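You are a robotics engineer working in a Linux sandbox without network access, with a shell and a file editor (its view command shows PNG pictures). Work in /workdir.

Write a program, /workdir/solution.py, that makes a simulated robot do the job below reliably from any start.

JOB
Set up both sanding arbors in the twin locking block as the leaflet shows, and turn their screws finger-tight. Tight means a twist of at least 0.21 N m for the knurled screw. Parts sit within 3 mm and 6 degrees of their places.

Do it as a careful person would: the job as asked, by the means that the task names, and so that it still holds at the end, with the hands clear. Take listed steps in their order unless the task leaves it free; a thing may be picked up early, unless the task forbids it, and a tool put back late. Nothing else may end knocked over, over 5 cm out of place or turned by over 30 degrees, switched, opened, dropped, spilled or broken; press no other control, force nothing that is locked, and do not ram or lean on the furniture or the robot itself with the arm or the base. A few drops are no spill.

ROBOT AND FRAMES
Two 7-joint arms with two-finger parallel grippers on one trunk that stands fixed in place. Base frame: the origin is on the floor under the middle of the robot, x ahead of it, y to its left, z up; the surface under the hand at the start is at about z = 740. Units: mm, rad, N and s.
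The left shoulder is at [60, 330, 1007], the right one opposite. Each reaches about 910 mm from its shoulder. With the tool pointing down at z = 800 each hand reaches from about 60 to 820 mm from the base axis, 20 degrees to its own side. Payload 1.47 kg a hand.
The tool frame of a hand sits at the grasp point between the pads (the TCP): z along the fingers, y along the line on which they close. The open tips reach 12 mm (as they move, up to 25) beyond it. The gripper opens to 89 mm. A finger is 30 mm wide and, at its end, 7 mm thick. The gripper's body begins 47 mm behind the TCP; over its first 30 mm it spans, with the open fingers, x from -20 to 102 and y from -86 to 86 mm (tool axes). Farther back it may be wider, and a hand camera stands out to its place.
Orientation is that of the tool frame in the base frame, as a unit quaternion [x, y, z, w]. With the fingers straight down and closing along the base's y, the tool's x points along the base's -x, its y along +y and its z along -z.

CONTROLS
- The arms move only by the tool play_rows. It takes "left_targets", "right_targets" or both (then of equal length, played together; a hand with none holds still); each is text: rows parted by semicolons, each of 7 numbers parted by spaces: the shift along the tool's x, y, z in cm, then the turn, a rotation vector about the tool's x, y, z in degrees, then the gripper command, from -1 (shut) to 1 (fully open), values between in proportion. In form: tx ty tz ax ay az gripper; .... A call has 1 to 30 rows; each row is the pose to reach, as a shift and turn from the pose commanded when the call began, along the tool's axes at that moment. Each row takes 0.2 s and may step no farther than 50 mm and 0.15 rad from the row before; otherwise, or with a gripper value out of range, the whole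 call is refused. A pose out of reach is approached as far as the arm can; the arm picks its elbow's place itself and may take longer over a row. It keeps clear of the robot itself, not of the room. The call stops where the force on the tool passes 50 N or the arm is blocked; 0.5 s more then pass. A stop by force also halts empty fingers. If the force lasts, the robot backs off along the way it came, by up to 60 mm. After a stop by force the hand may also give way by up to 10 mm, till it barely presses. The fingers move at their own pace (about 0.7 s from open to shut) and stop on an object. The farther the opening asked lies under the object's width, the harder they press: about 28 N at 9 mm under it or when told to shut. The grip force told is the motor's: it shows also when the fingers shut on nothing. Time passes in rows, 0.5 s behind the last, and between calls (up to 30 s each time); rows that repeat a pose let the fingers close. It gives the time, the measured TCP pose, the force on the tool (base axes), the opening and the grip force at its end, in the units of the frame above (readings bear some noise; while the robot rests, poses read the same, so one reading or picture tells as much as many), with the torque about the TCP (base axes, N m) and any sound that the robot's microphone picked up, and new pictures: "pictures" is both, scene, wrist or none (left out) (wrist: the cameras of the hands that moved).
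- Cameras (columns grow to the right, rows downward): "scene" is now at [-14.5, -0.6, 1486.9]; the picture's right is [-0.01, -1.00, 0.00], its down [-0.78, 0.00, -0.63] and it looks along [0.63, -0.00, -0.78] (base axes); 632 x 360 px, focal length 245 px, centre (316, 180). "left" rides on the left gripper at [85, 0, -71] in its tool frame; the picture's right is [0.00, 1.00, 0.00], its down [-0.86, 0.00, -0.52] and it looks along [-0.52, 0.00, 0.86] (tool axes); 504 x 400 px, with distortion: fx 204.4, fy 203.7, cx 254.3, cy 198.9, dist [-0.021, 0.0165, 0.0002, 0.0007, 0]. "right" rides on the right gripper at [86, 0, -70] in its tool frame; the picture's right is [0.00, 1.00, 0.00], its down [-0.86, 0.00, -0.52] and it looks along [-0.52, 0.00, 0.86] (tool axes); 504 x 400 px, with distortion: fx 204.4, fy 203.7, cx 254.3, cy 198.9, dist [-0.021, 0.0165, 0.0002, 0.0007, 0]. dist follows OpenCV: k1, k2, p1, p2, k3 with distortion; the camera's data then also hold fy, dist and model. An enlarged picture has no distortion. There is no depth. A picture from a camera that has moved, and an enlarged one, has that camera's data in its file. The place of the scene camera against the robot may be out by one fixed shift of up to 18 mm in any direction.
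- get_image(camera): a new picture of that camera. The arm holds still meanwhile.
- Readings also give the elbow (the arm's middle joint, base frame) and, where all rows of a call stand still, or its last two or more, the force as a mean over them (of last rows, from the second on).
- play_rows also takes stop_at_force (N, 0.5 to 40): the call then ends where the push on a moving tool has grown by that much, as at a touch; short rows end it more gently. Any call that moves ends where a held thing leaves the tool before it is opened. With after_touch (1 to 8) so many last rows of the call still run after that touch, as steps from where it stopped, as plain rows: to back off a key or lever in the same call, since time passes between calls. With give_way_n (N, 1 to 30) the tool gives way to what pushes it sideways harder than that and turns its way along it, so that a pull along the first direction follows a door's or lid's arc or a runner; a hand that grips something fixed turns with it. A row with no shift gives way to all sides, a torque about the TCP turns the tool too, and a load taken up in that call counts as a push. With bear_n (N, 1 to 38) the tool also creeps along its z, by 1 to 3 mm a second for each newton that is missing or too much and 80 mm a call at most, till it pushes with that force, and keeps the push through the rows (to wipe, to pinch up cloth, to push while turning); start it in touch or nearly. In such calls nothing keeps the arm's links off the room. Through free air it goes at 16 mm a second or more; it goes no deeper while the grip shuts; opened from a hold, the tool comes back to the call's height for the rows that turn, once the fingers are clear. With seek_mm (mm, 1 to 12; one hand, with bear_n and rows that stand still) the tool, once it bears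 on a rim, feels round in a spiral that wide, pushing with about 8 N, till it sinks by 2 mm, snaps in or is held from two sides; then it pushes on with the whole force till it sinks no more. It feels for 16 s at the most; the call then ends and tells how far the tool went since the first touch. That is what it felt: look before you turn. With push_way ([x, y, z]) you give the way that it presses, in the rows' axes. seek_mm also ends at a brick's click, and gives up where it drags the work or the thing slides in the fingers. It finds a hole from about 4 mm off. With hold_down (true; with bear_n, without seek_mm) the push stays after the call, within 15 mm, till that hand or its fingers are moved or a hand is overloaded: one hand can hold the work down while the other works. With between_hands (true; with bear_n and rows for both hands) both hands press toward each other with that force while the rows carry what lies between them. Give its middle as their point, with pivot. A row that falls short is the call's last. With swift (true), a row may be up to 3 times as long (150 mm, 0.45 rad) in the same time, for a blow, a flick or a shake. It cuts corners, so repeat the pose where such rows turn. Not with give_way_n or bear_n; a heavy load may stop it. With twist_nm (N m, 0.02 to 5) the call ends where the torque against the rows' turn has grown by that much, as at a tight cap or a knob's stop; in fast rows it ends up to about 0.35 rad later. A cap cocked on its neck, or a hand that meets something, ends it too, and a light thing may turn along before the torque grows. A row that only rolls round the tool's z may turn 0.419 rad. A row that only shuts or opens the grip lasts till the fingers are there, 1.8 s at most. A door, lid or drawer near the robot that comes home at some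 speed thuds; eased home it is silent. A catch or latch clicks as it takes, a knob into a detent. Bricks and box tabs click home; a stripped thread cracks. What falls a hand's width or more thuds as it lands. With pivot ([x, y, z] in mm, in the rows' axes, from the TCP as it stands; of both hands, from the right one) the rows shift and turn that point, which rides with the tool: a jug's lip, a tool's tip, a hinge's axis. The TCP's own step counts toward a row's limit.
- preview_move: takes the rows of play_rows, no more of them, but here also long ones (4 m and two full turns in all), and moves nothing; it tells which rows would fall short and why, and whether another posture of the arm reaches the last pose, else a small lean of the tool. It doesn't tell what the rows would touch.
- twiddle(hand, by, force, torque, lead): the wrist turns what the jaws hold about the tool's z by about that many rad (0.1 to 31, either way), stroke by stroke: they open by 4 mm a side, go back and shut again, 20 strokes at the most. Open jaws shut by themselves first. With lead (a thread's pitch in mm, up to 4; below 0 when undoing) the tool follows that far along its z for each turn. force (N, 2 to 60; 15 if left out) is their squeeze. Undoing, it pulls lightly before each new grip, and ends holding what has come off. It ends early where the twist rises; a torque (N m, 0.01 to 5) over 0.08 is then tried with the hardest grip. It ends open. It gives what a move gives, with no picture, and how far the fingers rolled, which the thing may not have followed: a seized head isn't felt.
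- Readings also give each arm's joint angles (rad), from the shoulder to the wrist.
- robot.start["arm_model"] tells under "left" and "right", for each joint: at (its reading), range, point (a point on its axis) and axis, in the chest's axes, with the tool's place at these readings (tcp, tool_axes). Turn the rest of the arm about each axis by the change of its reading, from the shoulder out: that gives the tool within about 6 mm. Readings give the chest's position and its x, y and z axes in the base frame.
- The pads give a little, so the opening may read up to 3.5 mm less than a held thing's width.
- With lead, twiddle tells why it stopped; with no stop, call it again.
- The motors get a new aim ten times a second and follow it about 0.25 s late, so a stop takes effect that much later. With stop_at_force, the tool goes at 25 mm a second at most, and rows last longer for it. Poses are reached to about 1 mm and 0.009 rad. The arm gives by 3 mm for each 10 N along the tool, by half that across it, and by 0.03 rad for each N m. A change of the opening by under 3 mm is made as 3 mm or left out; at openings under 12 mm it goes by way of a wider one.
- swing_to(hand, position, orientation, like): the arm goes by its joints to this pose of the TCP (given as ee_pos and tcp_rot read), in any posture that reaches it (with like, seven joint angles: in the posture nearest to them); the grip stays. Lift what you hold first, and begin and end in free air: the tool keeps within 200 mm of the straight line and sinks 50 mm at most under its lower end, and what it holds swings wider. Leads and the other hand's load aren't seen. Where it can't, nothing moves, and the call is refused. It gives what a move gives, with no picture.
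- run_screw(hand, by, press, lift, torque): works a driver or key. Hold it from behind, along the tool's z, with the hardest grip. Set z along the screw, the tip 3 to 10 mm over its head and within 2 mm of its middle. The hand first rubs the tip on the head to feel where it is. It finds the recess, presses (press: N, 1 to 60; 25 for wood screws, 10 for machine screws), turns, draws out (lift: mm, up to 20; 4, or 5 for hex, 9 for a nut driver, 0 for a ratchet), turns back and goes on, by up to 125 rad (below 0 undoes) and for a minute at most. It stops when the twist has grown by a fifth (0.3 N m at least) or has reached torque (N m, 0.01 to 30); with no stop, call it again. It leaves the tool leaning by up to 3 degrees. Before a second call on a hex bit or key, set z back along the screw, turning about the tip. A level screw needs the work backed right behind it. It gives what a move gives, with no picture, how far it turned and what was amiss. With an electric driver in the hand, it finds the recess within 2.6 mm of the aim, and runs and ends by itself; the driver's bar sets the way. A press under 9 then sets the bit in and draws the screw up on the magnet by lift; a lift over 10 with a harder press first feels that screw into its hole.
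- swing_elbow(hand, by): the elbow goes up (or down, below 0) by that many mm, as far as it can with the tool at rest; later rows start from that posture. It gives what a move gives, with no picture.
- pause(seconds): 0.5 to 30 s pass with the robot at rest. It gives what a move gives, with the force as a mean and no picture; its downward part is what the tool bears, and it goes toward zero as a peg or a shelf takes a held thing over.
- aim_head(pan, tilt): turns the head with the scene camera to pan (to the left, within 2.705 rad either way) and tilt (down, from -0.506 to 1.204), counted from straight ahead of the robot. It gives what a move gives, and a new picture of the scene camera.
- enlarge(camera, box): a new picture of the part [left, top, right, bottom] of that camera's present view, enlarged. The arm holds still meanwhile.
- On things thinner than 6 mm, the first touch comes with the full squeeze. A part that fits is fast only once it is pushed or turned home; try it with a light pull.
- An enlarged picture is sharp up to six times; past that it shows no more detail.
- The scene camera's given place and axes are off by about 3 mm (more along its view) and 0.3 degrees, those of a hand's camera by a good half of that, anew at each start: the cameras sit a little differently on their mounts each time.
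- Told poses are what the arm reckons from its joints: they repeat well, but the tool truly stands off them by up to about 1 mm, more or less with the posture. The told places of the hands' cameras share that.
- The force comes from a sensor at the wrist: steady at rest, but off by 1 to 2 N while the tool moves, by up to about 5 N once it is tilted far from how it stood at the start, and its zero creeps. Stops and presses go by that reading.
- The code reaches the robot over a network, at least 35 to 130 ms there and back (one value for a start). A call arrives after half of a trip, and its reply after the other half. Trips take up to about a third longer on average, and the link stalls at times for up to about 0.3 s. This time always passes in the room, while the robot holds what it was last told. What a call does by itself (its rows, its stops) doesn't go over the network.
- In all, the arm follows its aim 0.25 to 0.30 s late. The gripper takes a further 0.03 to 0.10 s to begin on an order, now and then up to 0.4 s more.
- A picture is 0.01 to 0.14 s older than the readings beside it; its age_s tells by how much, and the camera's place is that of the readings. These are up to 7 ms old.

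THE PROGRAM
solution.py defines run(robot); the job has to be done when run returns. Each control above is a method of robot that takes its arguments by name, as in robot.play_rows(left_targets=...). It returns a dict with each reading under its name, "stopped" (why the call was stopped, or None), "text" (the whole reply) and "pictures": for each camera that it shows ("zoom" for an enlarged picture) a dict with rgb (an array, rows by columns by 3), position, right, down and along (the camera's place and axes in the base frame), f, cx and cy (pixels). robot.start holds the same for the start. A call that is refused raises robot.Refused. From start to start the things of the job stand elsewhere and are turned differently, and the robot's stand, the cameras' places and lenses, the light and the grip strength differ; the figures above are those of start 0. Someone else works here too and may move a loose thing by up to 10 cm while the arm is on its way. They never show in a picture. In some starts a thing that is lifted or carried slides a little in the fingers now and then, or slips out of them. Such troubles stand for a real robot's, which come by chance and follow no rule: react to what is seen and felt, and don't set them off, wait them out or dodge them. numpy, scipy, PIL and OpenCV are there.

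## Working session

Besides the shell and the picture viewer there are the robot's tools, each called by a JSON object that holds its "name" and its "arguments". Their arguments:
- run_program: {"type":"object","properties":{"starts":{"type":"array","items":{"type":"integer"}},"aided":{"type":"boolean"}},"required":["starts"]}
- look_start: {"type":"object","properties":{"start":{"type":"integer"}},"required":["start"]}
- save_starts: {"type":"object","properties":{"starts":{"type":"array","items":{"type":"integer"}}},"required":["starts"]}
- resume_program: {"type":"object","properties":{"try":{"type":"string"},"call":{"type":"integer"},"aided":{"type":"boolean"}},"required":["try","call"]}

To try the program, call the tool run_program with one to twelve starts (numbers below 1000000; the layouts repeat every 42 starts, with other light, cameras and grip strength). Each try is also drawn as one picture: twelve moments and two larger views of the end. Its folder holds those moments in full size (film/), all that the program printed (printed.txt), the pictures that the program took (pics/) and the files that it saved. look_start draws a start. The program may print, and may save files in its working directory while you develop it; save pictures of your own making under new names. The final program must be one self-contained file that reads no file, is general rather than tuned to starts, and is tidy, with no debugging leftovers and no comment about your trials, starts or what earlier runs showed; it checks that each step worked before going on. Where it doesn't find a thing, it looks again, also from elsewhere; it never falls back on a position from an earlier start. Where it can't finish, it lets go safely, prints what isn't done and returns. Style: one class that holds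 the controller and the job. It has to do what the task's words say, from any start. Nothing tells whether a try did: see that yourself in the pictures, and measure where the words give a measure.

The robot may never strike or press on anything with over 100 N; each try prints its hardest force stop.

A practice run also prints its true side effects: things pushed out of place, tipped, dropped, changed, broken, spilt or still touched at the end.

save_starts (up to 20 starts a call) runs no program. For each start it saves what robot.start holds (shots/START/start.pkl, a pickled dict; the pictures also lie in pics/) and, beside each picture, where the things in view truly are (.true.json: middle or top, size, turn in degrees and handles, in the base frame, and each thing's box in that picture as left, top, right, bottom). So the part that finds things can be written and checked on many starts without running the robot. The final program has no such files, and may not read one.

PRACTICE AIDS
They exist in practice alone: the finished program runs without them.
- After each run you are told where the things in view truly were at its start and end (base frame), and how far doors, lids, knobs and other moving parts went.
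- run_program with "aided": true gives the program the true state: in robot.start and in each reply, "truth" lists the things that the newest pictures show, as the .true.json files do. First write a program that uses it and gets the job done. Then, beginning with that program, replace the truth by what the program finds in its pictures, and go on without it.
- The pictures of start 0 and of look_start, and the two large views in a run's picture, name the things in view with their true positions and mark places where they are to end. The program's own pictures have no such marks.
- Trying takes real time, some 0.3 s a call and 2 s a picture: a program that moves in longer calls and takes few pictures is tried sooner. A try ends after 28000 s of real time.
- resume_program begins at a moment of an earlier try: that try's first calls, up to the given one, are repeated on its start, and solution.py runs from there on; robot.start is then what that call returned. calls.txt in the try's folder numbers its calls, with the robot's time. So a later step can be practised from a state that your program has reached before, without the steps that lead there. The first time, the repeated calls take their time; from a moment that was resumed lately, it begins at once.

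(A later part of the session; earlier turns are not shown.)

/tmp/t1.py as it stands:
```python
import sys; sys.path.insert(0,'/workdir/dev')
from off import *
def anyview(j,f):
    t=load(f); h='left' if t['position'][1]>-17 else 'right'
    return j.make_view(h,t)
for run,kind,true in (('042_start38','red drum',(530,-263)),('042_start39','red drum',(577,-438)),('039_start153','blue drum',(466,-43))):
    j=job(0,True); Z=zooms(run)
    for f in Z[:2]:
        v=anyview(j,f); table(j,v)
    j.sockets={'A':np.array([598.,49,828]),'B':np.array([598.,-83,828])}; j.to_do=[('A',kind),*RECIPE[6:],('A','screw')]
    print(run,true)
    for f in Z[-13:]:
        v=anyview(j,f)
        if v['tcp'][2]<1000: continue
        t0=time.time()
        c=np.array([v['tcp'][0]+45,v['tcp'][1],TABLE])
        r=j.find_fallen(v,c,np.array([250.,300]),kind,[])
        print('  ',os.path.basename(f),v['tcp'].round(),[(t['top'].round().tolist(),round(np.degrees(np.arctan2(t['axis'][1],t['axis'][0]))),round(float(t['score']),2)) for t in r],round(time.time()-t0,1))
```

```bash
cd /workdir; sed -n 800,1200p dev/main.py
```

```text
    def known(self, kind):
        """The things of this kind on the table, however they lie."""
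        return [thing for thing in self.things if thing["kind"].endswith(kind)]

    def search(self, found):
        """Looks over the table from one place after another until found() holds."""
        for ahead, aside in ((-55, 200), (20, 300), (-120, 60), (20, 100), (-130, 330)):
            if found():
                return True
            self.survey(ahead, aside)
        return bool(found())

    # -------------------------------------------------------------- keeping clear

    @staticmethod
    def box_distance(points, middle, half, top):
        """Signed distance from points to an upright box that stands on the table."""
        beyond = np.concatenate([np.abs(points[:, :2] - middle) - half, points[:, 2:] - top], 1)
        return np.linalg.norm(np.maximum(beyond, 0), axis=1) + np.minimum(beyond.max(1), 0)

    @staticmethod
    def post_distance(points, middle, radius, top):
        beyond = np.stack([np.linalg.norm(points[:, :2] - middle[:2], axis=1) - radius, points[:, 2] - top], 1)
        return np.linalg.norm(np.maximum(beyond, 0), axis=1) + np.minimum(beyond.max(1), 0)

    def stand_distance(self, points, kind, half, height):
        """Distance to the stand in which the two things of this kind were seen."""
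        if kind not in self.stands:
            return np.full(len(points), np.inf)
        first, second = self.stands[kind]
        frame = self.turn("z", np.degrees(np.arctan2(*(second - first)[1::-1])))
        return self.box_distance((points - (first + second) / 2 * [1, 1, 0]) @ frame, [0, 0], half, TABLE + height)

    def fixture_distance(self, points):
        """Distance to the block, the arbors in it, their stand, and the leaflet with its shelf."""
        local = self.in_block_frame(points)
        slope = (local[:, 2] - (TABLE + 80) - (local[:, 0] - 92) * 1.373) / 1.7
        distances = [self.box_distance(local, [0, 0], [45, 132], TABLE + 10),
                     self.box_distance(local, [190, 0], [102, 218], TABLE + 80),
                     np.maximum(self.box_distance(local, [189, 0], [97, 210], TABLE + 345), slope),
                     self.stand_distance(points, "arbor", [85, 40], 80)]
        for name, across in (("A", SOCKET_PITCH / 2), ("B", -SOCKET_PITCH / 2)):
            distances.append(self.box_distance(local, [0, across], [40, 40], TABLE + 98))
            if (name, "arbor") not in self.to_do:
                distances.append(self.post_distance(local, [0, across], 28, ARBOR_SEATED_TOP + 24))
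        return np.min(distances, 0)

    def clearance(self, points, ignoring):
        distances = [self.fixture_distance(points)]
        for thing in self.things:
            if thing is not ignoring:
                radius = 20 if thing["kind"] == "arbor" else PARTS[thing["kind"]]["width"] / 2
                distances.append(self.post_distance(points, thing["top"], radius, thing["top"][2]))
        if ignoring is None or ignoring["kind"] != "screw":
            distances.append(self.stand_distance(points, "screw", [55, 20], SCREW_STAND_HEIGHT))
        return float(np.min(distances))

    @classmethod
    @cache
    def hand_points(cls, opening):
        """Points on the undersides of the fingers, linkage, body and camera, in the tool frame."""
        inner, knuckle = opening / 2, 60 + 0.3 * opening
        slabs = ((-15, 15, inner, inner + 7, cls.tip_length(opening)), (-15, 15, inner, inner + 15, 6),
                 (-12, 12, inner, inner + 22, -8), (-12, 12, inner, inner + 36, -28), (-7, 7, 40, knuckle, -42),
                 (-24, 24, 0, 54, -46), (-38, 38, 0, 54, -85), (-60, -35, 0, 24, -85), (68, 112, 0, 17, -50),
                 (37, 70, 0, 7, -85), (-48, 48, 0, 62, -135), (-60, 60, 55, 62, -250))
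        points = [(x, sign * y, z) for x0, x1, y0, y1, z in slabs for sign in (1, -1)
                  for x in np.linspace(x0, x1, int((x1 - x0) / 8) + 2)
                  for y in np.linspace(y0, y1, int((y1 - y0) / 8) + 2)]
        return np.array(points)

    def grip_place(self, kind, top, rot):
        """The TCP for taking a part with the finger tips just short of its underside.
        A leaning hand takes it nearer the tips' lower corner."""
        part = PARTS[kind]
        short = 3.0 if part["height"] > 15 else 1.3
        tip = self.tip_length(part["width"])
        contact = rot @ [-np.clip(25 * rot[2, 0], -5, 5), 0.0, tip - 6]
        lowest = -tip * rot[2, 2] + 15 * abs(rot[2, 0])
        return np.array([*(top - contact)[:2], top[2] - part["height"] + lowest + short])

    def grasp_merit(self, hand, thing, place, yaw, lean, opening):
        """How good a grasp is: by the room round the hand, the reach, the camera's view and earlier failures."""
        rot = self.attitude(yaw, lean)
        room = self.clearance(self.hand_points(opening) @ rot.T + place, thing)
        eye = place + rot @ self.mount[hand]["place"] + 48 * UP
        failures = sum(1.0 if hand == other and abs(yaw - old) < 25 else 0.4
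                       for other, old, top in self.failed_grasps if np.linalg.norm(top - thing["top"]) < 12)
        return (min(room, 12) + 3 * min(room - 4, 0) + min(self.spare_reach(hand, place + 160 * UP, rot) - 8, 0)
                - 30 * self.is_hidden(eye, thing["top"], 8) - 15 * failures)

    def grasp_rolls(self, hand, thing):
        """The rolls of the wrist to choose from; a lying part is taken across its axis."""
        if "lying" not in thing["kind"]:
            return np.arange(10, 345, 7.5)
        heading = np.degrees(np.arctan2(*thing["axis"][1::-1]))
        rolls = SIDE[hand] * (heading + np.array([0, 180]) - self.wrist_yaw(hand, thing["top"], 0)) % 360
        return rolls[(rolls > 10) & (rolls < 345)]

    def plan_grasp(self, hand, thing, name):
        """The best way for this hand to take a part to this arbor: (merit, yaw, lean, opening)."""
        plans = []
        for lean in LEANS if "lying" in thing["kind"] else self.stances(hand, self.arbor_top(name) + 52 * UP):
            cost = 6 + abs(lean) / 4 if lean else 0
            if plans and max(plans)[0] > 12 - cost:
                break
            for roll in self.grasp_rolls(hand, thing):
                yaw = self.wrist_yaw(hand, thing["top"], roll)
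                place = self.grip_place(thing["kind"], thing["top"], self.attitude(yaw, lean))
                for spare in (14, 9):
                    opening = PARTS[thing["kind"]]["width"] + spare
                    merit = self.grasp_merit(hand, thing, place, yaw, lean, opening)
                    plans.append((merit - cost - abs(roll - 20) / 70 - (14 - spare) / 2.5, yaw, lean, opening))
        return max(plans)

    # ------------------------------------------------------------------- arbors

    def flats_yaw(self, view, top):
        """The direction in which the flats of an arbor's flanges face, and how clearly they show."""
        toward = np.degrees(np.arctan2(*(view["eye"] - top)[1::-1]))
        yaws, along = toward + np.arange(-75, 75.1, 1.0), np.linspace(-9.5, 9.5, 20)
        normals = np.stack([np.cos(np.radians(yaws)), np.sin(np.radians(yaws)), 0 * yaws], 1)
        tangents = np.cross(UP, normals)
        pixel = self.pixel_size(view, top - 90 * UP)
        offsets = 21.0 + np.arange(-2.5, 2.5, pixel / 2)
        scores = np.zeros(len(yaws))
        for depth in (86.0, 89.0, 98.0, 101.0):
            points = (top - depth * UP + normals[:, None, None] * offsets[:, None]
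                      + tangents[:, None, None] * along[:, None, None])
            values = self.sample(view, points.reshape(-1, len(offsets), 3))[0].reshape(len(yaws), len(along), -1, 3)
            slope = gaussian_filter1d(values, 2.0, axis=2, order=1)
            ends = [np.linalg.norm(piece.mean(1), axis=2) for piece in np.split(slope, 4, axis=1)]
            scores += (np.minimum(np.linalg.norm(slope.mean(1), axis=2), 1.5 * np.min(ends, 0)) ** 2).sum(1)
        scores = gaussian_filter1d(scores, 1.5)
        best = int(np.argmax(scores))
        rival = scores[np.abs(yaws - yaws[best]) > 15].max()
        return (yaws[best] + 90) % 180 - 90, float(scores[best] / rival)

    def look_at_arbor(self, hand, top):
        """Measures an arbor's top and the turn of its flats from close by."""
        self.opening[hand] = 60.0
        sights = []
        for roll in (15, 50):
            yaw = self.wrist_yaw(hand, top, roll)
            place = self.drawn_in(hand, top + self.turn("z", yaw) @ [-25.0, 0.0, 50.0])
            self.travel(hand, place, yaw, over=place[2])
            view = self.picture(hand, top - 42 * UP, 115)
            fit = self.locate(view, top, 12, SPINDLE_RIMS, z_doubt=4.0, least=0.4)
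            if fit is None:
                raise Missing("the arbor is not where it was")
            sights.append((*self.flats_yaw(view, fit[0]), fit[0]))
            self.log("flats", sights[-1])  #DBG
            if sights[-1][1] > 3:
                break
        flats, _, top = max(sights, key=lambda sight: sight[1])
        return top, flats

    def plan_carry(self, hand, arbor, name, twist):
        """The yaw for gripping an arbor, and the lean, with which the hand reaches the socket once turned by twist."""
        top, goal = arbor["top"], self.arbor_top(name)
        plans = []
        for lean in OUTWARD_LEANS:
            for roll in np.arange(15, 290, 5):
                yaw = self.wrist_yaw(hand, top, roll)
                if 15 <= SIDE[hand] * (yaw + twist - self.wrist_yaw(hand, goal, 0)) <= 290:
                    ends = ((top, self.attitude(yaw, lean)), (goal, self.attitude(yaw + twist, lean)))
                    spare = min(self.spare_reach(hand, np.array([*end[:2], TRAVEL_Z]), rot) for end, rot in ends)
                    room = min(self.clearance(self.hand_points(50.0) @ rot.T + end - ARBOR_GRIP * UP, arbor)
                               for end, rot in ends)
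                    plans.append((min(spare, 25) + 3 * min(room - 8, 0) - lean / 3 - roll / 100, yaw, lean))
        self.log("carry plan", max(plans))  #DBG
        return max(plans)[1:]

    def next_arbor(self, name):
        """The arbor that stands loose in this socket, else the one that is easiest to reach."""
        if not self.search(lambda: self.known("arbor")):
            raise GiveUp("no arbor is to be seen")
        return min(self.known("arbor"), key=lambda arbor: (
            np.linalg.norm((arbor["top"] - self.sockets[name])[:2]) > 20,
            np.linalg.norm(arbor["top"] - self.shoulder[self.nearer_hand(arbor["top"])])))

    def seat_arbor(self, name):
        arbor = self.next_arbor(name)
        hand = self.nearer_hand(arbor["top"])
        if hand not in self.camera_error:
            self.calibrate(hand, arbor["top"])
            self.measure_sockets(hand)
        self.rise(hand, TRAVEL_Z)
        arbor["top"], flats = self.look_at_arbor(hand, arbor["top"])
        top, socket = arbor["top"], self.sockets[name]
        twist = (self.block_yaw() - flats + 90) % 180 - 90
        yaw, lean = self.plan_carry(hand, arbor, name, twist)
        self.log("carry", yaw, lean, twist)  #DBG
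        self.opening[hand] = 50.0
        self.travel(hand, top + 45 * UP, yaw, lean, over=top[2] + 45)
        self.descend(hand, top - ARBOR_GRIP * UP)
        self.grasp(hand, 22, yaw, lean)
        self.held[hand]["grip_depth"] = ARBOR_GRIP
        self.things = [thing for thing in self.things if thing is not arbor]
        self.rise(hand, TRAVEL_Z, step=15)
        if self.follow_arbor(hand) < ARBOR_GRIP - 10:
            raise Setback("the arbor hangs too low in the fingers to pass over the block")
        self.travel(hand, np.array([*socket[:2], TRAVEL_Z]), yaw + twist, lean)
        self.insert_arbor(hand, socket, yaw + twist, lean)
        self.set_fingers(hand, 50.0)
        self.check_arbor(hand, name)

    def follow_arbor(self, hand):
        """Looks whether the held arbor has slid down in the fingers; returns its top's height over the TCP."""
        held = self.held[hand]
        self.stay(hand)
        view = self.picture(hand, self.place_of(hand) + 12 * UP, 66)
        top = self.locate_over(view, view["tcp"], np.arange(-22, ARBOR_GRIP + 5, 2), SPINDLE_RIMS)
        if top is not None:
            depth = (top - view["tcp"])[2]
            held.update(place=held["place"] + (held["grip_depth"] - depth) * UP, grip_depth=depth)
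        self.log("arbor in hand", top is not None and top - view["tcp"])  #DBG
        return held["grip_depth"]

    def insert_arbor(self, hand, socket, yaw, lean):
        """Lowers the held arbor into the socket; where its flange stops on the pocket's edge, feels round and turns."""
        for twist in (0, 0, 4, -4, 9, -9):
            seated = ARBOR_SEATED_TOP - self.follow_arbor(hand)
            above = min(self.place_of(hand)[2] + 3, TRAVEL_Z - 6)
            self.glide(hand, [*socket[:2], above], yaw + twist, lean, twist_nm=0.4)
            if self.lower(hand, seated - 4, 12) > 6:
                self.log("arbor stuck", self.place_of(hand)[2] - seated)  #DBG
                self.press(hand, 9, seek_mm=3)
            gap = self.place_of(hand)[2] - seated
            self.log("arbor left", twist, gap)  #DBG
            if gap < 2:
                return
        if gap > 50:
            raise Setback("the arbor does not go into its socket")

    def check_arbor(self, hand, name):
        seated = self.arbor_top(name)
        self.rise(hand, self.place_of(hand)[2] + ARBOR_GRIP + 50)
        self.stay(hand)
        view = self.picture(hand, seated + 10 * UP, 66)
        top = self.locate_over(view, seated, np.arange(-2, 31, 2), SPINDLE_RIMS)
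        self.log("arbor seated", top is not None and top - seated)  #DBG
        if top is None:
            raise Missing("the arbor does not stand in its socket")
        if top[2] > seated[2] + 4:
            self.things.append(dict(kind="arbor", top=top, score=1.0))
            raise Setback("the arbor has not gone down into its pocket")

    # ---------------------------------------------------------------- measuring

    def calibrate(self, hand, top):
        """Finds how the hand's camera truly sits by looking at one spindle from several sides."""
        self.rise(hand, TRAVEL_Z)
        self.opening[hand] = 60.0
        sights = []
        for roll, height in ((20, 90), (20, 38), (75, 38), (130, 38), (130, 90)):
            self.travel(hand, self.drawn_in(hand, top + height * UP), self.wrist_yaw(hand, top, roll), over=top[2] + 36)
            self.stay(hand)
            view = self.picture(hand, top, 45)
            fit = self.locate(view, top, 9, SPINDLE_RIMS, z_doubt=2.5, least=0.45)
            if fit:
                sights.append((view, fit[0] - view["eye"]))

        def residuals(values):
            misses = []
            for view, ray in sights:
                ray = Rotation.from_rotvec(view["rot"] @ values[3:6]).apply(ray)
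                miss = top + values[6:] - view["eye"] - view["rot"] @ values[:3] - ray
                range_miss = miss @ ray / (ray @ ray) * ray
                misses.extend((miss - range_miss) / 0.15 + range_miss / 1.0)
            return np.r_[misses, values[:3] / 2.0, values[3:6] / 0.004, values[8] / 0.5]

        result = least_squares(residuals, np.zeros(9), loss="soft_l1", x_scale=[1] * 3 + [0.01] * 3 + [1] * 3)
        self.log("calib", hand, result.x[:3], np.degrees(result.x[3:6]), top + result.x[6:], result.fun.round(1))  #DBG
        if len(sights) < 4 or np.abs(result.fun).max() > 10:
            raise Missing("the arbor is not where it was")
        self.camera_error[hand] = result.x[:6]

    def measure_sockets(self, hand):
        for name, socket in list(self.sockets.items()):
            self.travel(hand, socket + 130 * UP, *self.arbor_stance(hand, name))
            fit = self.locate(self.picture(hand, socket, 70), socket, 8, SOCKET_RIMS, least=0.3)
            if fit:
                self.sockets[name] = fit[0]

    def stack_top_height(self, name):
        return ARBOR_SEATED_TOP - SPINDLE_LENGTH + sum(PARTS[kind]["height"] for kind in self.stacks[name])

    def arbor_top(self, name):
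        return np.array([*self.sockets[name][:2], ARBOR_SEATED_TOP])

    def arbor_stance(self, hand, name, lean=None):
        """The yaw and lean with which the hand works on this arbor; the least lean unless one is given."""
        top = self.arbor_top(name)
        lean = self.stances(hand, top + 52 * UP)[0] if lean is None else lean
        return self.leaning_yaw(hand, top, lean), lean

    def look_down_on(self, hand, name):
        self.rise(hand, ARBOR_SEATED_TOP + 52)
        self.opening[hand] = 66.0
        self.travel(hand, self.arbor_top(name) + 52 * UP, *self.arbor_stance(hand, name))
        self.stay(hand)

    def measure_spindle(self, hand, name):
        """Notes where this hand sees the spindle's top, or the hole of the washer on it."""
        capped = "washer" in self.stacks[name]
        top = self.arbor_top(name)
        self.look_down_on(hand, name)
        lift = (self.stack_top_height(name) - top[2]) * UP if capped else np.zeros(3)
        view = self.picture(hand, top + lift, 48)
        fit = self.locate(view, top + lift, 6, PARTS["washer"]["rims"] if capped else SPINDLE_RIMS, least=0.25)
        if fit is None:
            raise Setback(f"the top of arbor {name} is not to be seen")
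        self.spindles[hand][name] = fit[0] - lift
        self.log("spindle", hand, name, fit[0])  #DBG

    # -------------------------------------------------------------- loose parts

    def choose(self, name, kind):
        """The hand, and the part of this kind, with which the grasp is easiest.
        Of like parts, the one farthest to the arbor's side is preferred, which spares the other arbor a long reach."""
        if not self.search(lambda: self.known(kind)):
            raise GiveUp(f"no {kind} is to be seen")
        side = np.sign(self.in_block_frame(self.sockets[name])[1])
        outermost = max(self.known(kind), key=lambda t: (t["score"] > 0.6, side * self.in_block_frame(t["top"])[1]))
        choices = []
        for hand in SIDE:
            for thing in self.known(kind):
                own_side = SIDE[hand] * self.in_block_frame(thing["top"])[1]
                merit = self.plan_grasp(hand, thing, name)[0] + min(own_side / 30, 1) + min(own_side + 90, 0) / 5
                merit += 40 * min(thing["score"] - 0.6, 0) + 20 * (thing is outermost)
                choices.append((merit, hand, thing))
        return max(choices, key=lambda choice: choice[0])[1:]

    def approach(self, hand, thing, name):
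        """Brings the open hand over a part as it is best taken; returns the yaw and lean."""
        _, yaw, lean, self.opening[hand] = self.plan_grasp(hand, thing, name)
        self.log("plan", thing["kind"], hand, self.plan_grasp(hand, thing, name))  #DBG
        rot = self.attitude(yaw, lean)
        grip = self.grip_place(thing["kind"], thing["top"], rot)
        self.failed_grasps.append((hand, yaw, thing["top"]))
        self.cross(hand, self.ceiling(hand, grip, rot, TRAVEL_Z - 20), yaw, lean)
        self.move(hand, grip + 100 * UP, yaw, lean)
        self.descend(hand, grip + 48 * UP, step=8)
        return yaw, lean

    def is_fallen(self, thing):
        in_stand = any(np.linalg.norm(thing["top"] - top) < 5 for top in self.stands.get("screw", ()))
        return "lying" in thing["kind"] or "screw" in thing["kind"] and not in_stand

    def study(self, hand, thing, kind, overview):
        """Finds out from two more sides how a fallen part lies."""
        middle, views = thing.get("middle", thing["top"]), [overview]
        for roll in (100, 200):
            self.travel(hand, self.drawn_in(hand, [*middle[:2], TRAVEL_Z - 20]), self.wrist_yaw(hand, middle, roll))
            self.stay(hand)
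            if self.sees(hand, middle):
                views.append(self.picture(hand, middle, PARTS[kind]["width"] + 62))
        thing.update(self.fit_outline(views, middle, kind, 0.6))
        self.log("STUDY", len(views), thing)  #DBG
        return views

    def measure_part(self, hand, thing, kind, earlier_views):
        """Updates a part's place, and the way it lies, from a picture taken close by.
        A part that shows its colour but not its level rims lies askew, and keeps the place seen from above."""
        middle = thing.get("middle", thing["top"])
        view = self.picture(hand, middle, PARTS[kind]["width"] + (42 if earlier_views else 25))
        if earlier_views:
            thing.update(self.fit_outline([view, *earlier_views], middle, kind, 0.4))
            self.log("OUTLINE", thing)  #DBG
            if thing["score"] < 0.3:
                raise Missing(f"the {kind} is no longer there")
        elif kind == "washer":
            cupped = self.match_rims(view, middle, 9, PARTS["upturned washer"]["rims"], 0.63)
            thing["kind"] = "upturned washer" if cupped else "washer"
        if thing["kind"] in RIMMED:
            fit = self.locate(view, thing["top"], 9, PARTS[thing["kind"]]["rims"], least=SOUND_FIT)
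            self.log("MEASURED", fit is not None, self.looks_like(view, thing["top"], thing["kind"]))  #DBG
            if fit:
                thing["top"] = fit[0]
            elif self.looks_like(view, thing["top"], thing["kind"]) < 0.45:
                raise Missing(f"the {kind} is no longer there")

    def take_part(self, hand, kind, last, name):
        """Picks a part up, and notes how it looks in the fingers while it still stands on its place."""
        self.rise(hand, TRAVEL_Z)
        self.opening[hand] = 89.0
        self.travel(hand, self.drawn_in(hand, [*last[:2], TRAVEL_Z]))
        overview = self.picture(hand, last, 290)
        self.take_stock(overview, last, np.array([140.0, 160.0]))
        thing = min(self.known(kind), key=lambda other: np.linalg.norm(other["top"] - last), default=None)
        if thing is None or np.linalg.norm((thing["top"] - last)[:2]) > 25:
            raise Setback(f"the {kind} is no longer there")
        views = self.study(hand, thing, kind, overview) if self.is_fallen(thing) else []
        yaw, lean = self.approach(hand, thing, name)
        self.measure_part(hand, thing, kind, views)
        if "lying" in thing["kind"]:
            askew = (np.degrees(np.arctan2(*thing["axis"][1::-1])) - yaw + 90) % 180 - 90
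            if abs(askew) > 20:
                raise Setback(f"the {kind} lies otherwise than it seemed")
```

```bash
cd /workdir; sed -n 1200,1590p dev/main.py; cat dev/off.py; cat dev/probe.py
```

```text
                raise Setback(f"the {kind} lies otherwise than it seemed")
            yaw += askew
        part = PARTS[thing["kind"]]
        grip = self.grip_place(thing["kind"], thing["top"], self.attitude(yaw, lean))
        self.move(hand, grip + 46 * UP, yaw, lean)
        self.descend(hand, grip)
        self.grasp(hand, part.get("grip", part["width"]), yaw, lean, soft="drum" in kind)
        self.failed_grasps.pop()
        self.things = [other for other in self.things if other is not thing]
        self.note_held(hand, thing["kind"], thing["top"], thing.get("axis", UP))
        if thing["kind"] in RIMMED and self.sees(hand, thing["top"]):
            held = self.held[hand]
            seen, tipped = self.view_held(hand, thing["kind"], held["seen"])
            held.update(seen=seen, bias=held["bias"] + (seen - held["seen"]) * [1, 0, 1], tipped=tipped)

    def note_held(self, hand, kind, top, axis):
        """Notes where the held part's top will be seen in the tool frame, and the lean that stands it upright."""
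        place, rot = self.pose(hand)
        bias = SQUEEZED_BIAS if "drum" in kind else HELD_BIAS
        self.held[hand].update(kind=kind, seen=rot.T @ (top - place) * [1, 0, 1] + bias, bias=bias, tipped=0.0,
                               upright=float(np.degrees(np.arctan2(axis @ rot[:, 0], -axis @ rot[:, 2]))))

    def turn_over(self, giver, name, kind):
        """Passes an upturned part to the other hand, which takes it from its true top; returns that hand."""
        taker, held, part = OTHER[giver], self.held[giver], PARTS[kind]
        lean = self.arbor_stance(taker, name)[1]
        rooms = {hand: MEETING + [0, 110 * SIDE[hand], 0] for hand in SIDE}
        self.park(taker)
        self.rise(giver, TRAVEL_Z, step=25)
        self.opening[taker] = part["width"] + 14
        try:
            for hand in (giver, taker):
                self.move(hand, rooms[hand], 90 * SIDE[hand])
                self.move(hand, rooms[hand], 90 * SIDE[hand], 90 + (held["lean"] if hand == giver else 0))
            self.move(giver, MEETING)
            place, rot = self.pose(giver)
            frame = self.attitude(90 * SIDE[taker], 90) @ self.turn("z", -90 * SIDE[taker]) @ DOWN.T
            length = SCREW_LENGTH if kind == "screw" else part["height"]
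            face = place + rot @ (held["seen"] - held["bias"]) + length * frame[:, 2]
            grip = face + frame @ self.grip_place(kind, np.zeros(3), self.attitude(0, lean))
            self.move(taker, rooms[taker], rot=frame @ self.attitude(0, lean))
            self.move(taker, grip + 35 * frame[:, 2], step=20)
            self.stay(taker)
            self.glide(taker, grip, step=5, stop_at_force=5)
            self.log("handover miss", self.place_of(taker) - grip)  #DBG
            self.dbg_scene()  #DBG
            if np.linalg.norm(self.place_of(taker) - grip) > 2.5:
                raise Setback("the hands do not meet")
            self.grasp(taker, part["width"], 0.0, lean)
            self.reserve_clear_place(taker, lean)
            self.note_held(taker, kind, face, frame[:, 2])
            self.set_fingers(giver, held["opening"])
        finally:
            self.part_hands(rooms)
        return taker

    def part_hands(self, rooms):
        """Draws the hands apart after they have met, and turns them upright."""
        level = [hand for hand in SIDE if self.aim[hand][1][2, 2] > -0.7]
        for hand in level:
            with suppress(Slipped):
                self.move(hand, rooms[hand], step=20)
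        for hand in level:
            with suppress(Slipped):
                self.move(hand, rooms[hand], rot=self.attitude(90 * SIDE[hand], 90))
            with suppress(Slipped):
                self.move(hand, rooms[hand], 90 * SIDE[hand])
        if not any(self.held.values()):
            raise Slipped("it slipped out of the fingers")

    def view_held(self, hand, kind, expected):
        """The middle of a held part's top in the tool frame, and how far the part has tipped in the fingers."""
        part = PARTS[kind]
        self.stay(hand)
        place, rot = self.pose(hand)
        view = self.picture(hand, place + rot @ expected - part["height"] / 3 * UP, part["width"] + 22)
        fit = self.locate(view, view["tcp"] + view["rot"] @ expected, 6, part["rims"], 2.0, 3.0, SOUND_FIT)
        if fit is None:
            self.log("NOT SEEN IN HAND")  #DBG
            if kind != "screw":
                self.reserve_clear_place(hand, self.held[hand]["lean"])
            raise Setback(f"the {kind} sits badly in the fingers")
        top = view["rot"].T @ (fit[0] - view["tcp"])
        tipped = float(np.degrees(np.arcsin(np.cross(UP, fit[1]) @ view["rot"][:, 1])))
        self.log("held", kind, "expected", expected, "seen", top, "tilt", tipped, round(fit[2], 2))  #DBG
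        return top, tipped

    def fetch(self, name, kind):
        """Picks up a part for this arbor; returns the hand that has it."""
        hand, thing = self.choose(name, kind)
        if hand not in self.camera_error:
            self.calibrate(hand, self.arbor_top("A" if hand == "left" else "B"))
        if name not in self.spindles[hand] or kind == "screw":
            self.measure_spindle(hand, name)
        self.take_part(hand, kind, thing["top"], name)
        if "lying" in self.held[hand]["kind"] and kind != "screw":
            self.reserve_clear_place(hand, LAYING_LEAN)
            raise Setback(f"the {kind} has to be laid on its face first")
        if "upturned" in self.held[hand]["kind"]:
            self.spindles[OTHER[hand]].setdefault(name, self.spindles[hand][name])
            hand = self.turn_over(hand, name, kind)
        return hand

    def line_up(self, hand, name, kind, mouth, length):
        """Brings the held part's lower end just over the mouth; returns the TCP's height over that end."""
        held = self.held[hand]
        steep = abs(held["upright"]) > 36
        yaw, lean = self.arbor_stance(hand, name, held["upright"] if steep else held["lean"])
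        over = TRAVEL_Z + 80 if steep else TRAVEL_Z - 15
        self.rise(hand, over, step=25)
        self.travel(hand, self.arbor_top(name) + (64 if kind == "screw" else 52) * UP, yaw, lean, over=over)
        seen, tipped = (held["seen"], 0.0) if steep else self.view_held(hand, kind, held["seen"])
        tipped -= held["tipped"]
        self.log("moved in hand", seen - held["seen"], tipped)  #DBG
        if np.linalg.norm(seen - held["seen"]) < 0.8 and abs(tipped) < 1.5:
            seen, tipped = held["seen"], 0.0
        end = self.attitude(yaw, lean - tipped) @ (seen - held["bias"]) - length * UP
        self.move(hand, mouth - end + 7 * UP, yaw, lean - tipped, step=20)
        return -end[2]

    def slide_on(self, hand, name, kind):
        """Lowers the held part down the spindle; feels for the way in, and turns the part where it binds."""
        spindle, seat = self.spindles[hand][name], self.stack_top_height(name)
        seated = seat + self.line_up(hand, name, kind, spindle, PARTS[kind]["height"])
        entered = max(1.5, ARBOR_SEATED_TOP - (7 if "drum" in kind else 13) - seat)
        gap = self.lower(hand, seated - 1.5, 7) - 1.5
        self.log("left", gap)  #DBG
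        for _ in range(2):
            if gap > entered:
                self.press(hand, 7, seek_mm=3)
                gap = self.place_of(hand)[2] - seated
                self.log("left after seek", gap)  #DBG
        if not -8 < gap <= entered + 1:
            raise Setback(f"the {kind} does not go onto the spindle")
        if kind != "washer":
            self.work_down(hand, spindle, seated)

    def work_down(self, hand, spindle, seated):
        """Turns the gripped part and lowers it, by turns, until the hand is down at the height seated."""
        for twist in (15, 8, 15, 8):
            if self.place_of(hand)[2] > seated + 2:
                self.swivel(hand, spindle, SIDE[hand] * twist)
                self.lower(hand, seated - 1.5, 8, step=3)
                self.log("left after twist", self.place_of(hand)[2] - seated)  #DBG

    def free_part(self, hand, name, kind, gap):
        """Takes hold of a part that is stuck so far above its place, and works it down."""
        spindle, part = self.spindles[hand][name], PARTS[kind]
        yaw, lean = self.arbor_stance(hand, name)
        top = np.array([*spindle[:2], self.stack_top_height(name) + part["height"] + gap])
        grip = self.grip_place(kind, top, self.attitude(yaw, lean))
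        self.rise(hand, ARBOR_SEATED_TOP + 52, step=20)
        self.set_fingers(hand, part["width"] + 12)
        self.move(hand, grip + 20 * UP, yaw, lean, step=10)
        self.descend(hand, grip)
        self.grip_in_place(hand, kind)
        self.work_down(hand, spindle, grip[2] - gap)
        self.set_fingers(hand, part["width"] + 12)

    def grip_in_place(self, hand, kind):
        """Shuts the fingers on a part that stays on its arbor."""
        self.grasp(hand, PARTS[kind]["width"], self.yaw_of(hand), 0.0, soft="drum" in kind)
        self.held[hand] = None

    def feel_part(self, hand, name, kind):
        """Sets the finger tips on the newest part, either side of the spindle; returns how far it stands proud."""
        top = self.stack_top_height(name) + PARTS[kind]["height"]
        yaw, lean = self.arbor_stance(hand, name)
        rot, tip = self.attitude(yaw, lean), self.tip_length(27.0)
        tips = np.array([*(tip * rot[:2, 2]), tip * rot[2, 2] - 15 * abs(rot[2, 0])])
        self.rise(hand, ARBOR_SEATED_TOP + 52, step=20)
        self.opening[hand] = 27.0
        self.travel(hand, self.spindles[hand][name] + 26 * UP - tips, yaw, lean)
        self.stay(hand)
        return self.lower(hand, top - tips[2] - 5, 5) - 5

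    def bring_home(self, hand, name, kind):
        """Feels whether the newest part is down; while it is not, turns it and presses on it."""
        gap = self.feel_part(hand, name, kind)
        self.log("touch", kind, gap, self.state[hand + "_ft_force"])  #DBG
        for force in (12, 24, 36):
            if gap > SEATED_WITHIN:
                self.free_part(hand, name, kind, gap)
                gap = self.feel_part(hand, name, kind)
                self.log("FREED", gap)  #DBG
            if gap > SEATED_WITHIN:
                self.press(hand, force)
                gap = self.feel_part(hand, name, kind)
                self.log("pressed", force, gap)  #DBG
        self.rise(hand, ARBOR_SEATED_TOP + 52, step=20)
        if gap < -3.5:
            raise Astray(f"the {kind} is not on the spindle")
        if gap > SEATED_WITHIN:
            raise GiveUp(f"the {kind} is stuck on arbor {name}")

    def check_washer(self, hand, name):
        top = np.array([*self.spindles[hand][name][:2], self.stack_top_height(name) + PARTS["washer"]["height"]])
        self.look_down_on(hand, name)
        view = self.picture(hand, top, 60)
        fit = self.locate(view, top, 12, PARTS["washer"]["rims"])
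        self.log("washer", fit and fit[0] - top, self.looks_like(view, top, "washer"))  #DBG
        if self.looks_like(view, top, "washer") < 0.4:
            raise Astray("the washer is not on the spindle")
        if fit is None or np.linalg.norm(fit[0] - top) > 2.5:
            raise Setback("the washer sits askew")

    def put_on(self, name, kind):
        """Puts a part on an arbor and checks that it is there; a check that was cut short is only made again."""
        if not self.placed_by:
            hand = self.fetch(name, kind)
            with suppress(Slipped):
                self.slide_on(hand, name, kind)
            self.set_fingers(hand, PARTS[kind]["width"] + 12)
            self.placed_by = hand
        self.rise(self.placed_by, ARBOR_SEATED_TOP + 52, step=20)
        if kind == "washer":
            self.check_washer(self.placed_by, name)
        else:
            self.bring_home(self.placed_by, name, kind)
        self.stacks[name].append(kind)

    # ------------------------------------------------------------------- screws

    def start_screw(self, name):
        """Stands a screw in the arbor's threaded hole."""
        hand = self.fetch(name, "screw")
        washer = np.array([*self.spindles[hand][name][:2], self.stack_top_height(name)])
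        with suppress(Slipped):
            touching = washer[2] + self.line_up(hand, name, "screw", washer, SCREW_LENGTH)
            depth = 16 - self.lower(hand, touching - 16, 5, step=3)
            self.log("screw depth", depth)  #DBG
            for _ in range(2):
                if depth < 10:
                    self.press(hand, 6, seek_mm=3)
                    depth = touching - self.place_of(hand)[2]
                    self.log("screw depth after seek", depth)  #DBG
            if depth < 8:
                raise Setback("the screw does not go into its hole")
        self.set_fingers(hand, 42.0)
        self.placed_by = hand
        self.rise(hand, washer[2] + 70 + 90 * abs(self.aim[hand][1][2, 0]), step=15)

    def screw_stance(self, hand, name):
        """The yaw from which the wrist can make a whole clockwise stroke over this arbor, and the lean it needs."""
        above = self.arbor_top(name) + 68 * UP
        yaw = self.wrist_yaw(hand, above, 180) + STROKE / 2
        lean = self.least_lean(hand, above, yaw, 5)
        return yaw if lean else self.wrist_yaw(hand, above, 145 if hand == "left" else 60), lean

    def find_screw_head(self, hand, name):
        """The middle of the head of the screw in this arbor, or None."""
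        washer = np.array([*self.sockets[name][:2], self.stack_top_height(name)])
        yaw, lean = self.screw_stance(hand, name)
        above = self.drawn_in(hand, washer + 68 * UP, [self.attitude(yaw, lean)])
        self.rise(hand, above[2], step=15)
        self.opening[hand] = 44.0
        for turn in (0.0, -50.0):
            self.travel(hand, above, yaw + turn, lean, over=above[2])
            self.stay(hand)
            view = self.picture(hand, washer + 21 * UP, 60)
            top = self.locate_over(view, washer, np.arange(15, 31, 1.5), PARTS["screw"]["rims"])
            if top is not None and self.looks_like(view, top, "screw") > 0.5:
                return top
        return None

    def turn_screw(self, hand, top, degrees):
        """Turns the gripped screw clockwise; returns the twist about its axis as the turn ends, in N m."""
        self.swivel(hand, top, -degrees)
        shift = np.cross((self.place_of(hand) - top) / 1000, self.state[hand + "_ft_force"])
        self.log("   twist", self.state[hand + "_torque"][2], shift[2], self.state[hand + "_grip_width"])  #DBG
        return abs(self.state[hand + "_torque"][2] + shift[2])

    def firm_up(self, hand, top):
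        """Turns the screw on with the full grip for as far as fingers can; returns the twist it took, in N m."""
        self.grip_in_place(hand, "screw")
        twists = []
        while len(twists) < 10 and sum(twist > FIRM_NM for twist in twists) < 2:
            twists.append(self.turn_screw(hand, top, STROKE / 10))
        self.swivel(hand, top, 4)
        self.set_fingers(hand, 44.0)
        self.log("FIRM", np.round(twists, 2).tolist())  #DBG
        return sorted(twists)[-2]

    def run_down(self, hand):
        """Twiddles the screw in with the upright hand; returns whether it has begun to resist."""
        self.state = self.robot.twiddle(hand=hand, by=31, force=15, torque=SNUG_NM, lead=THREAD_PITCH)
        self.aim[hand], self.opening[hand] = self.pose(hand), self.state[hand + "_grip_width"]
        self.dbg_state(hand, self.state.get("fingers rolled"))  #DBG
        self.log("TWIDDLE", self.state.get("fingers rolled"), self.state.get("strokes"), self.state["stopped"])  #DBG
        return bool(self.state["stopped"])

    def run_down_leaning(self, hand, top):
        """The same for a leaning hand, which has to swing round the screw's axis instead of its own."""
        place, rot = self.aim[hand]
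        for _ in range(8):
            self.grip_in_place(hand, "screw")
            twist = self.turn_screw(hand, top, STROKE)
            self.set_fingers(hand, 44.0)
            if twist > RESISTING_NM:
                return True
            self.swivel(hand, top, STROKE)
            self.move(hand, place, rot=rot)
        return False

    def fasten(self, name):
        """Starts a screw unless one is there, runs it down, and turns it until it has been felt to be tight twice."""
        hand = self.nearer_hand(self.arbor_top(name))
        yaw, lean = self.screw_stance(hand, name)
        if not self.placed_by:
            self.start_screw(name)
        snug, felt_tight = False, 0
        for _ in range(12):
            top = self.find_screw_head(hand, name)
            if top is None:
                raise Astray("the screw is not in the arbor")
            grip = self.grip_place("screw", top, self.attitude(yaw, lean))
            self.move(hand, grip + 25 * UP, yaw, lean)
            self.lower(hand, grip[2], 6)
            if not snug:
                snug = self.run_down_leaning(hand, top) if lean else self.run_down(hand)
                continue
            twist = self.firm_up(hand, top)
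            snug = twist > RESISTING_NM
            felt_tight += (twist > TIGHT_NM) + (twist > FIRM_NM)
            if felt_tight >= 2:
                if top[2] > self.stack_top_height(name) + PARTS["screw"]["height"] + 3.5:
                    raise GiveUp(f"the screw of arbor {name} is tight before its head is down")
                return self.rise(hand, TRAVEL_Z, step=15)
        raise Setback("the screw does not get tight")

    # ------------------------------------------------------------------ the job

    def recover(self, setback):
        """Sets down what is still held, and looks over the table again if things may lie elsewhere now."""
        carrying = [hand for hand in SIDE if self.held[hand]]
        for hand in carrying:
            self.put_back(hand)
        if carrying or isinstance(setback, Missing):
            self.survey()

    def attempt(self, name, kind):
        setback = self.placed_by = None
        for _ in range(12):
            try:
                self.recover(setback)
                self.log("=== STEP", name, kind)  #DBG
                for hand in SIDE:
                    if self.is_tangled(hand, 1.5):
                        self.untangle(hand)
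                if kind == "arbor":
                    return self.seat_arbor(name)
                return self.fasten(name) if kind == "screw" else self.put_on(name, kind)
            except (Setback, self.robot.Refused) as trouble:
                setback = trouble
                if isinstance(trouble, Astray):
                    self.placed_by = None
                self.log("SETBACK", repr(setback))  #DBG
                self.dbg_scene()  #DBG
        raise GiveUp(f"the {kind} for arbor {name}: {setback}")

    def stand_clear(self):
        for hand in SIDE:
            with suppress(Setback, self.robot.Refused):
                if self.held[hand]:
                    self.put_back(hand)
                self.park(hand)

    def run(self):
        self.to_do = [("B", "arbor"), ("A", "arbor"), *RECIPE, ("A", "screw"), ("B", "screw")]
        try:
            for hand in SIDE:
                self.untangle(hand)
            if not self.search(lambda: self.sockets):
                raise GiveUp("the locking block is not to be seen")
            self.search(lambda: "arbor" in self.stands and "screw" in self.stands)
            while self.to_do:
                self.attempt(*self.to_do[0])
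                self.to_do.pop(0)
        except (GiveUp, Setback, self.robot.Refused) as trouble:
            print(f"Stopped: {trouble}. Not done: " + ", ".join(f"{kind} on {name}" for name, kind in self.to_do))
        self.stand_clear()
        self.dbg_scene()  #DBG


def run(robot):
    ArborJob(robot).run()
import sys,pickle,json,glob,os,time
sys.path.insert(0,'/workdir/dev')
from vis import load,save
from main import *
np.set_printoptions(precision=2,suppress=True,linewidth=220,legacy='1.25')
class R:
    Refused=Exception
def job(start,quiet=False):
    r=R(); r.start=pickle.load(open(f'/workdir/shots/{start%42}/start.pkl','rb'))
    ArborJob.log=(lambda s,*a:None) if quiet else (lambda s,*a:print(*a))
    j=ArborJob(r); j.to_do=[("B","arbor"),("A","arbor")]; return j
def table(j,v):
    c=v['rgb'].reshape(-1,3)[::7]; l=np.log(c+5)
    m=(abs(l[:,0]-l[:,1]-.26)<.1)&(abs(l[:,2]-l[:,1]+.24)<.1); j.table_colour[v['hand']]=np.median(c[m],0)
def zooms(run): return sorted(glob.glob(f'/workdir/runs/{run}/pics/*zoom.png'),key=lambda p:int(os.path.basename(p).split('_')[0]))
import re
def hands(run): return {int(m[1]):m[2] for m in re.finditer(r'\. pic (\d+) (\w+)',open(f'/workdir/runs/{run}/log.txt').read())}
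def view(j,run,n):
    h=hands(run)[n]; return j.make_view(h,load(zooms(run)[n-1]))
def real_table(j,run):
    for n in (1,2):
        v=view(j,run,n); x,y=v['tcp'][0]+25,v['tcp'][1]
        patch = j.rings_of_points([x - 40, y, TABLE], np.linspace(10, 110, 40), 120)
        colours, inside = j.sample(v, patch, "rgb"); logs = np.log(colours[inside] + 5)
        brown = (np.abs(logs[:, 0] - logs[:, 1] - 0.26) < 0.16) & (np.abs(logs[:, 2] - logs[:, 1] + 0.24) < 0.16)
        j.table_colour[v['hand']] = np.median(colours[inside][brown if brown.mean() > 0.15 else slice(None)], 0)
def truth(start):
    out={}
    for f in glob.glob(f'/workdir/shots/{start%42}/pics/*.true.json'):
        d=json.load(open(f)); d=d if isinstance(d,list) else d.get('things',d)
        for t in d:
            c=t.get('centre') or t.get('middle')
            if c: out[(t['name'],round(c[0]/5),round(c[1]/5))]=(t['name'],np.array(c))
    return list(out.values())
def setup(start,run,quiet=True):
    j=job(start,quiet)
    log=open(f'/workdir/runs/{run}/log.txt').read()
    for m in re.finditer(r'calib (\w+) \[([^\]]*)\] \[([^\]]*)\]',log):
        j.camera_error[m[1]]=np.r_[[float(x) for x in m[2].split()],np.radians([float(x) for x in m[3].split()])]
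    real_table(j,run)
    return j
def over(j,v,curves,sc=2):
    im=cv2.resize(np.clip(v['rgb']*1.4,0,255).astype(np.uint8),None,fx=sc,fy=sc,interpolation=cv2.INTER_CUBIC)
    for P,col in curves:
        for u,w in (j.project(v,P).reshape(-1,2)+.5)*sc-.5: cv2.circle(im,(int(u),int(w)),1,col,-1)
    return im
def vec(s): return np.array([float(x) for x in s.replace(',',' ').split()])

class Probe(ArborJob):
    def __init__(self, robot, opening, errors=None, sockets=None):
        self.robot = robot
        st = dict(robot.start); pics = {h: robot.get_image(camera=h)['pictures'][h] for h in SIDE}
        self.state = robot.pause(seconds=0.5)
        self.aim = {h: self.pose(h) for h in SIDE}
        self.opening = dict(opening); self.held = {h: None for h in SIDE}
        self.roll_zero = {'left': -2.4, 'right': -2.4}
        self.shoulder = {h: np.array([60, 330 * SIDE[h], 1007.]) for h in SIDE}
        self.mount = {}
        for hand in SIDE:
            picture = pics[hand]; place, rot = self.pose(hand)
            axes = np.array([picture["right"], picture["down"], picture["along"]], float)
            self.mount[hand] = dict(place=rot.T @ (np.array(picture["position"]) - place), axes=axes @ rot,
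                    f=picture["f"], cx=picture["cx"], cy=picture["cy"], size=picture["rgb"].shape[1::-1])
        self.camera_error = {h: np.r_[e[:3], np.radians(e[3:])] for h, e in (errors or {}).items()}
        self.table_colour = {h: np.array([150., 115, 90]) for h in SIDE}
        self.sockets = sockets or {'A': np.array([598., 49, 828]), 'B': np.array([598., -82.5, 828])}
        self.spindles = {hand: {} for hand in SIDE}
        self.stacks = {"A": [], "B": []}
        self.overviews = []; self.things = []; self.stands = {}; self.to_do = []; self.failed_grasps = []
        self.placed_by = None
```

```bash
cd /workdir; cat dev/dbg.py; python3 /tmp/t1.py 2>&1 | tail -50; ls runs | tail -30
```

```text
np.set_printoptions(precision=2, suppress=True, linewidth=250, legacy='1.25')
_L = open('log.txt', 'w')
def _log(self, *a):
    print('[%d]' % self.state.get('clock', 0), *[round(float(x), 2) if isinstance(x, (float, np.floating)) else x for x in a], file=_L); _L.flush()
def _st(self, h, opt):
    r = self.state
    self.log('  .', h[0], r[h + '_ee_pos'], 'yaw %.0f' % self.yaw_of(h), 'F', r[h + '_ft_force'], 'Tz', r[h + '_torque'][2], 'w', r[h + '_grip_width'], r[h + '_gripper_force'], 'j', np.round(r[h + '_joint angles'], 1).tolist(), opt or '', (r['stopped'] or '')[:130], r.get('sound', '') or r.get('heard', ''))
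    for k in r:
        if k not in _keys:
            _keys.add(k); self.log('  . newkey', k, str(r[k])[:80].replace('\n', ' '))
    for l in r['text'].split('\n'):
        if any(w in l for w in ('sound', 'heard', 'thud', 'click', 'crack')): self.log('SOUND', l)
_keys = set()
_n = [0]
def _pic(self, h, t):
    _n[0] += 1; self.log('  . pic', _n[0], h)
def _scene(self):
    c = self.robot.get_image(camera='scene')['pictures']['scene']
    v = np.array([560, 0, 800.]) - c['position']; z = v @ c['along']
    u, w = c['cx'] + c['f'] * (v @ c['right']) / z, c['cy'] + c['f'] * (v @ c['down']) / z
    self.robot.enlarge(camera='scene', box=[int(u - 110), int(w - 62), int(u + 110), int(w + 62)]); _n[0] += 1
ArborJob.log = _log; ArborJob.dbg_state = _st; ArborJob.dbg_pic = _pic; ArborJob.dbg_scene = _scene
042_start38 (530, -263)
   338_zoom.png [ 519.  182. 1100.] [([464.0, 419.0, 796.0], 84, 0.82), ([571.0, 430.0, 796.0], 60, 0.81)] 0.2
   341_zoom.png [ 519. -218. 1101.] [([532.0, -263.0, 796.0], 168, 0.67)] 0.1
   343_zoom.png [ 519.  182. 1100.] [([571.0, 432.0, 796.0], 60, 0.81)] 0.1
   345_zoom.png [ 519. -218. 1100.] [([532.0, -263.0, 796.0], 168, 0.66)] 0.1
   348_zoom.png [ 593.  282. 1101.] [([466.0, 419.0, 796.0], 96, 0.82), ([573.0, 419.0, 796.0], 84, 0.82), ([574.0, 506.0, 796.0], 84, 0.79)] 0.2
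   351_zoom.png [ 594. -318. 1100.] [([532.0, -262.0, 796.0], 168, 0.82)] 0.1
   356_zoom.png [ 453.   43. 1101.] [([530.0, -261.0, 796.0], 168, 0.54)] 0.1
   360_zoom.png [ 453.  -78. 1100.] [([531.0, -262.0, 796.0], 168, 0.59)] 0.1
   364_zoom.png [ 594.   82. 1099.] [] 0.0
   369_zoom.png [ 594. -119. 1100.] [([531.0, -263.0, 796.0], 168, 0.72)] 0.1
   372_zoom.png [ 444.  312. 1099.] [([463.0, 490.0, 796.0], 84, 0.81), ([460.0, 423.0, 796.0], 72, 0.8), ([574.0, 430.0, 796.0], 24, 0.82), ([573.0, 505.0, 796.0], 36, 0.72)] 0.3
   375_zoom.png [ 443. -348. 1099.] [([533.0, -262.0, 796.0], 168, 0.61)] 0.1
042_start39 (577, -438)
   336_zoom.png [ 519.  183. 1100.] [([572.0, 434.0, 796.0], 60, 0.81)] 0.1
   339_zoom.png [ 520. -217. 1100.] [([576.0, -439.0, 796.0], 48, 0.57)] 0.1
   342_zoom.png [ 519.  183. 1100.] [([571.0, 434.0, 796.0], 60, 0.81)] 0.1
   344_zoom.png [ 520. -217. 1100.] [([576.0, -439.0, 796.0], 48, 0.58)] 0.1
   347_zoom.png [ 594.  283. 1100.] [([464.0, 420.0, 796.0], 96, 0.8), ([574.0, 427.0, 796.0], 84, 0.81)] 0.2
   350_zoom.png [ 594. -318. 1100.] [([576.0, -438.0, 796.0], 48, 0.56)] 0.1
   354_zoom.png [ 453.   43. 1100.] [] 0.0
   358_zoom.png [ 455.  -77. 1100.] [] 0.0
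   363_zoom.png [ 594.   82. 1099.] [] 0.0
   367_zoom.png [ 594. -118. 1100.] [] 0.0
   370_zoom.png [ 444.  313. 1100.] [([460.0, 422.0, 796.0], 72, 0.8), ([464.0, 492.0, 796.0], 84, 0.82), ([575.0, 430.0, 796.0], 24, 0.82), ([572.0, 506.0, 796.0], 36, 0.77)] 0.3
   373_zoom.png [ 445. -347. 1100.] [([577.0, -436.0, 796.0], 60, 0.75)] 0.1
039_start153 (466, -43)
   326_zoom.png [ 519.  181. 1101.] [] 0.0
   329_zoom.png [ 518. -220. 1100.] [([469.0, -46.0, 796.0], 132, 0.38)] 0.1
   331_zoom.png [ 519.  181. 1101.] [] 0.0
   333_zoom.png [ 518. -220. 1100.] [([469.0, -46.0, 796.0], 132, 0.39)] 0.1
   336_zoom.png [ 593.  281. 1100.] [] 0.0
   339_zoom.png [ 594. -319. 1100.] [] 0.0
   344_zoom.png [ 454.   41. 1100.] [([466.0, -45.0, 796.0], 132, 0.43)] 0.1
   348_zoom.png [ 453.  -80. 1099.] [([469.0, -44.0, 796.0], 132, 0.63)] 0.1
   352_zoom.png [ 594.   81. 1101.] [([467.0, -44.0, 796.0], 132, 0.53)] 0.1
   357_zoom.png [ 594. -119. 1100.] [([470.0, -45.0, 796.0], 132, 0.41)] 0.1
   360_zoom.png [ 444.  311. 1100.] [] 0.0
   363_zoom.png [ 444. -350. 1099.] [] 0.0
   367_zoom.png [  19.    7. 1381.] [] 0.0
039_start153
039_start154
039_start155
039_start168
039_start183
040_start141
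040_start153
040_start169
040_start170
040_start171
040_start172
040_start173
040_start174
040_start175
040_start176
040_start177
040_start178
041_start153
042_start30
042_start31
042_start32
042_start33
042_start34
042_start35
042_start36
042_start37
042_start38
042_start39
042_start40
042_start41
```

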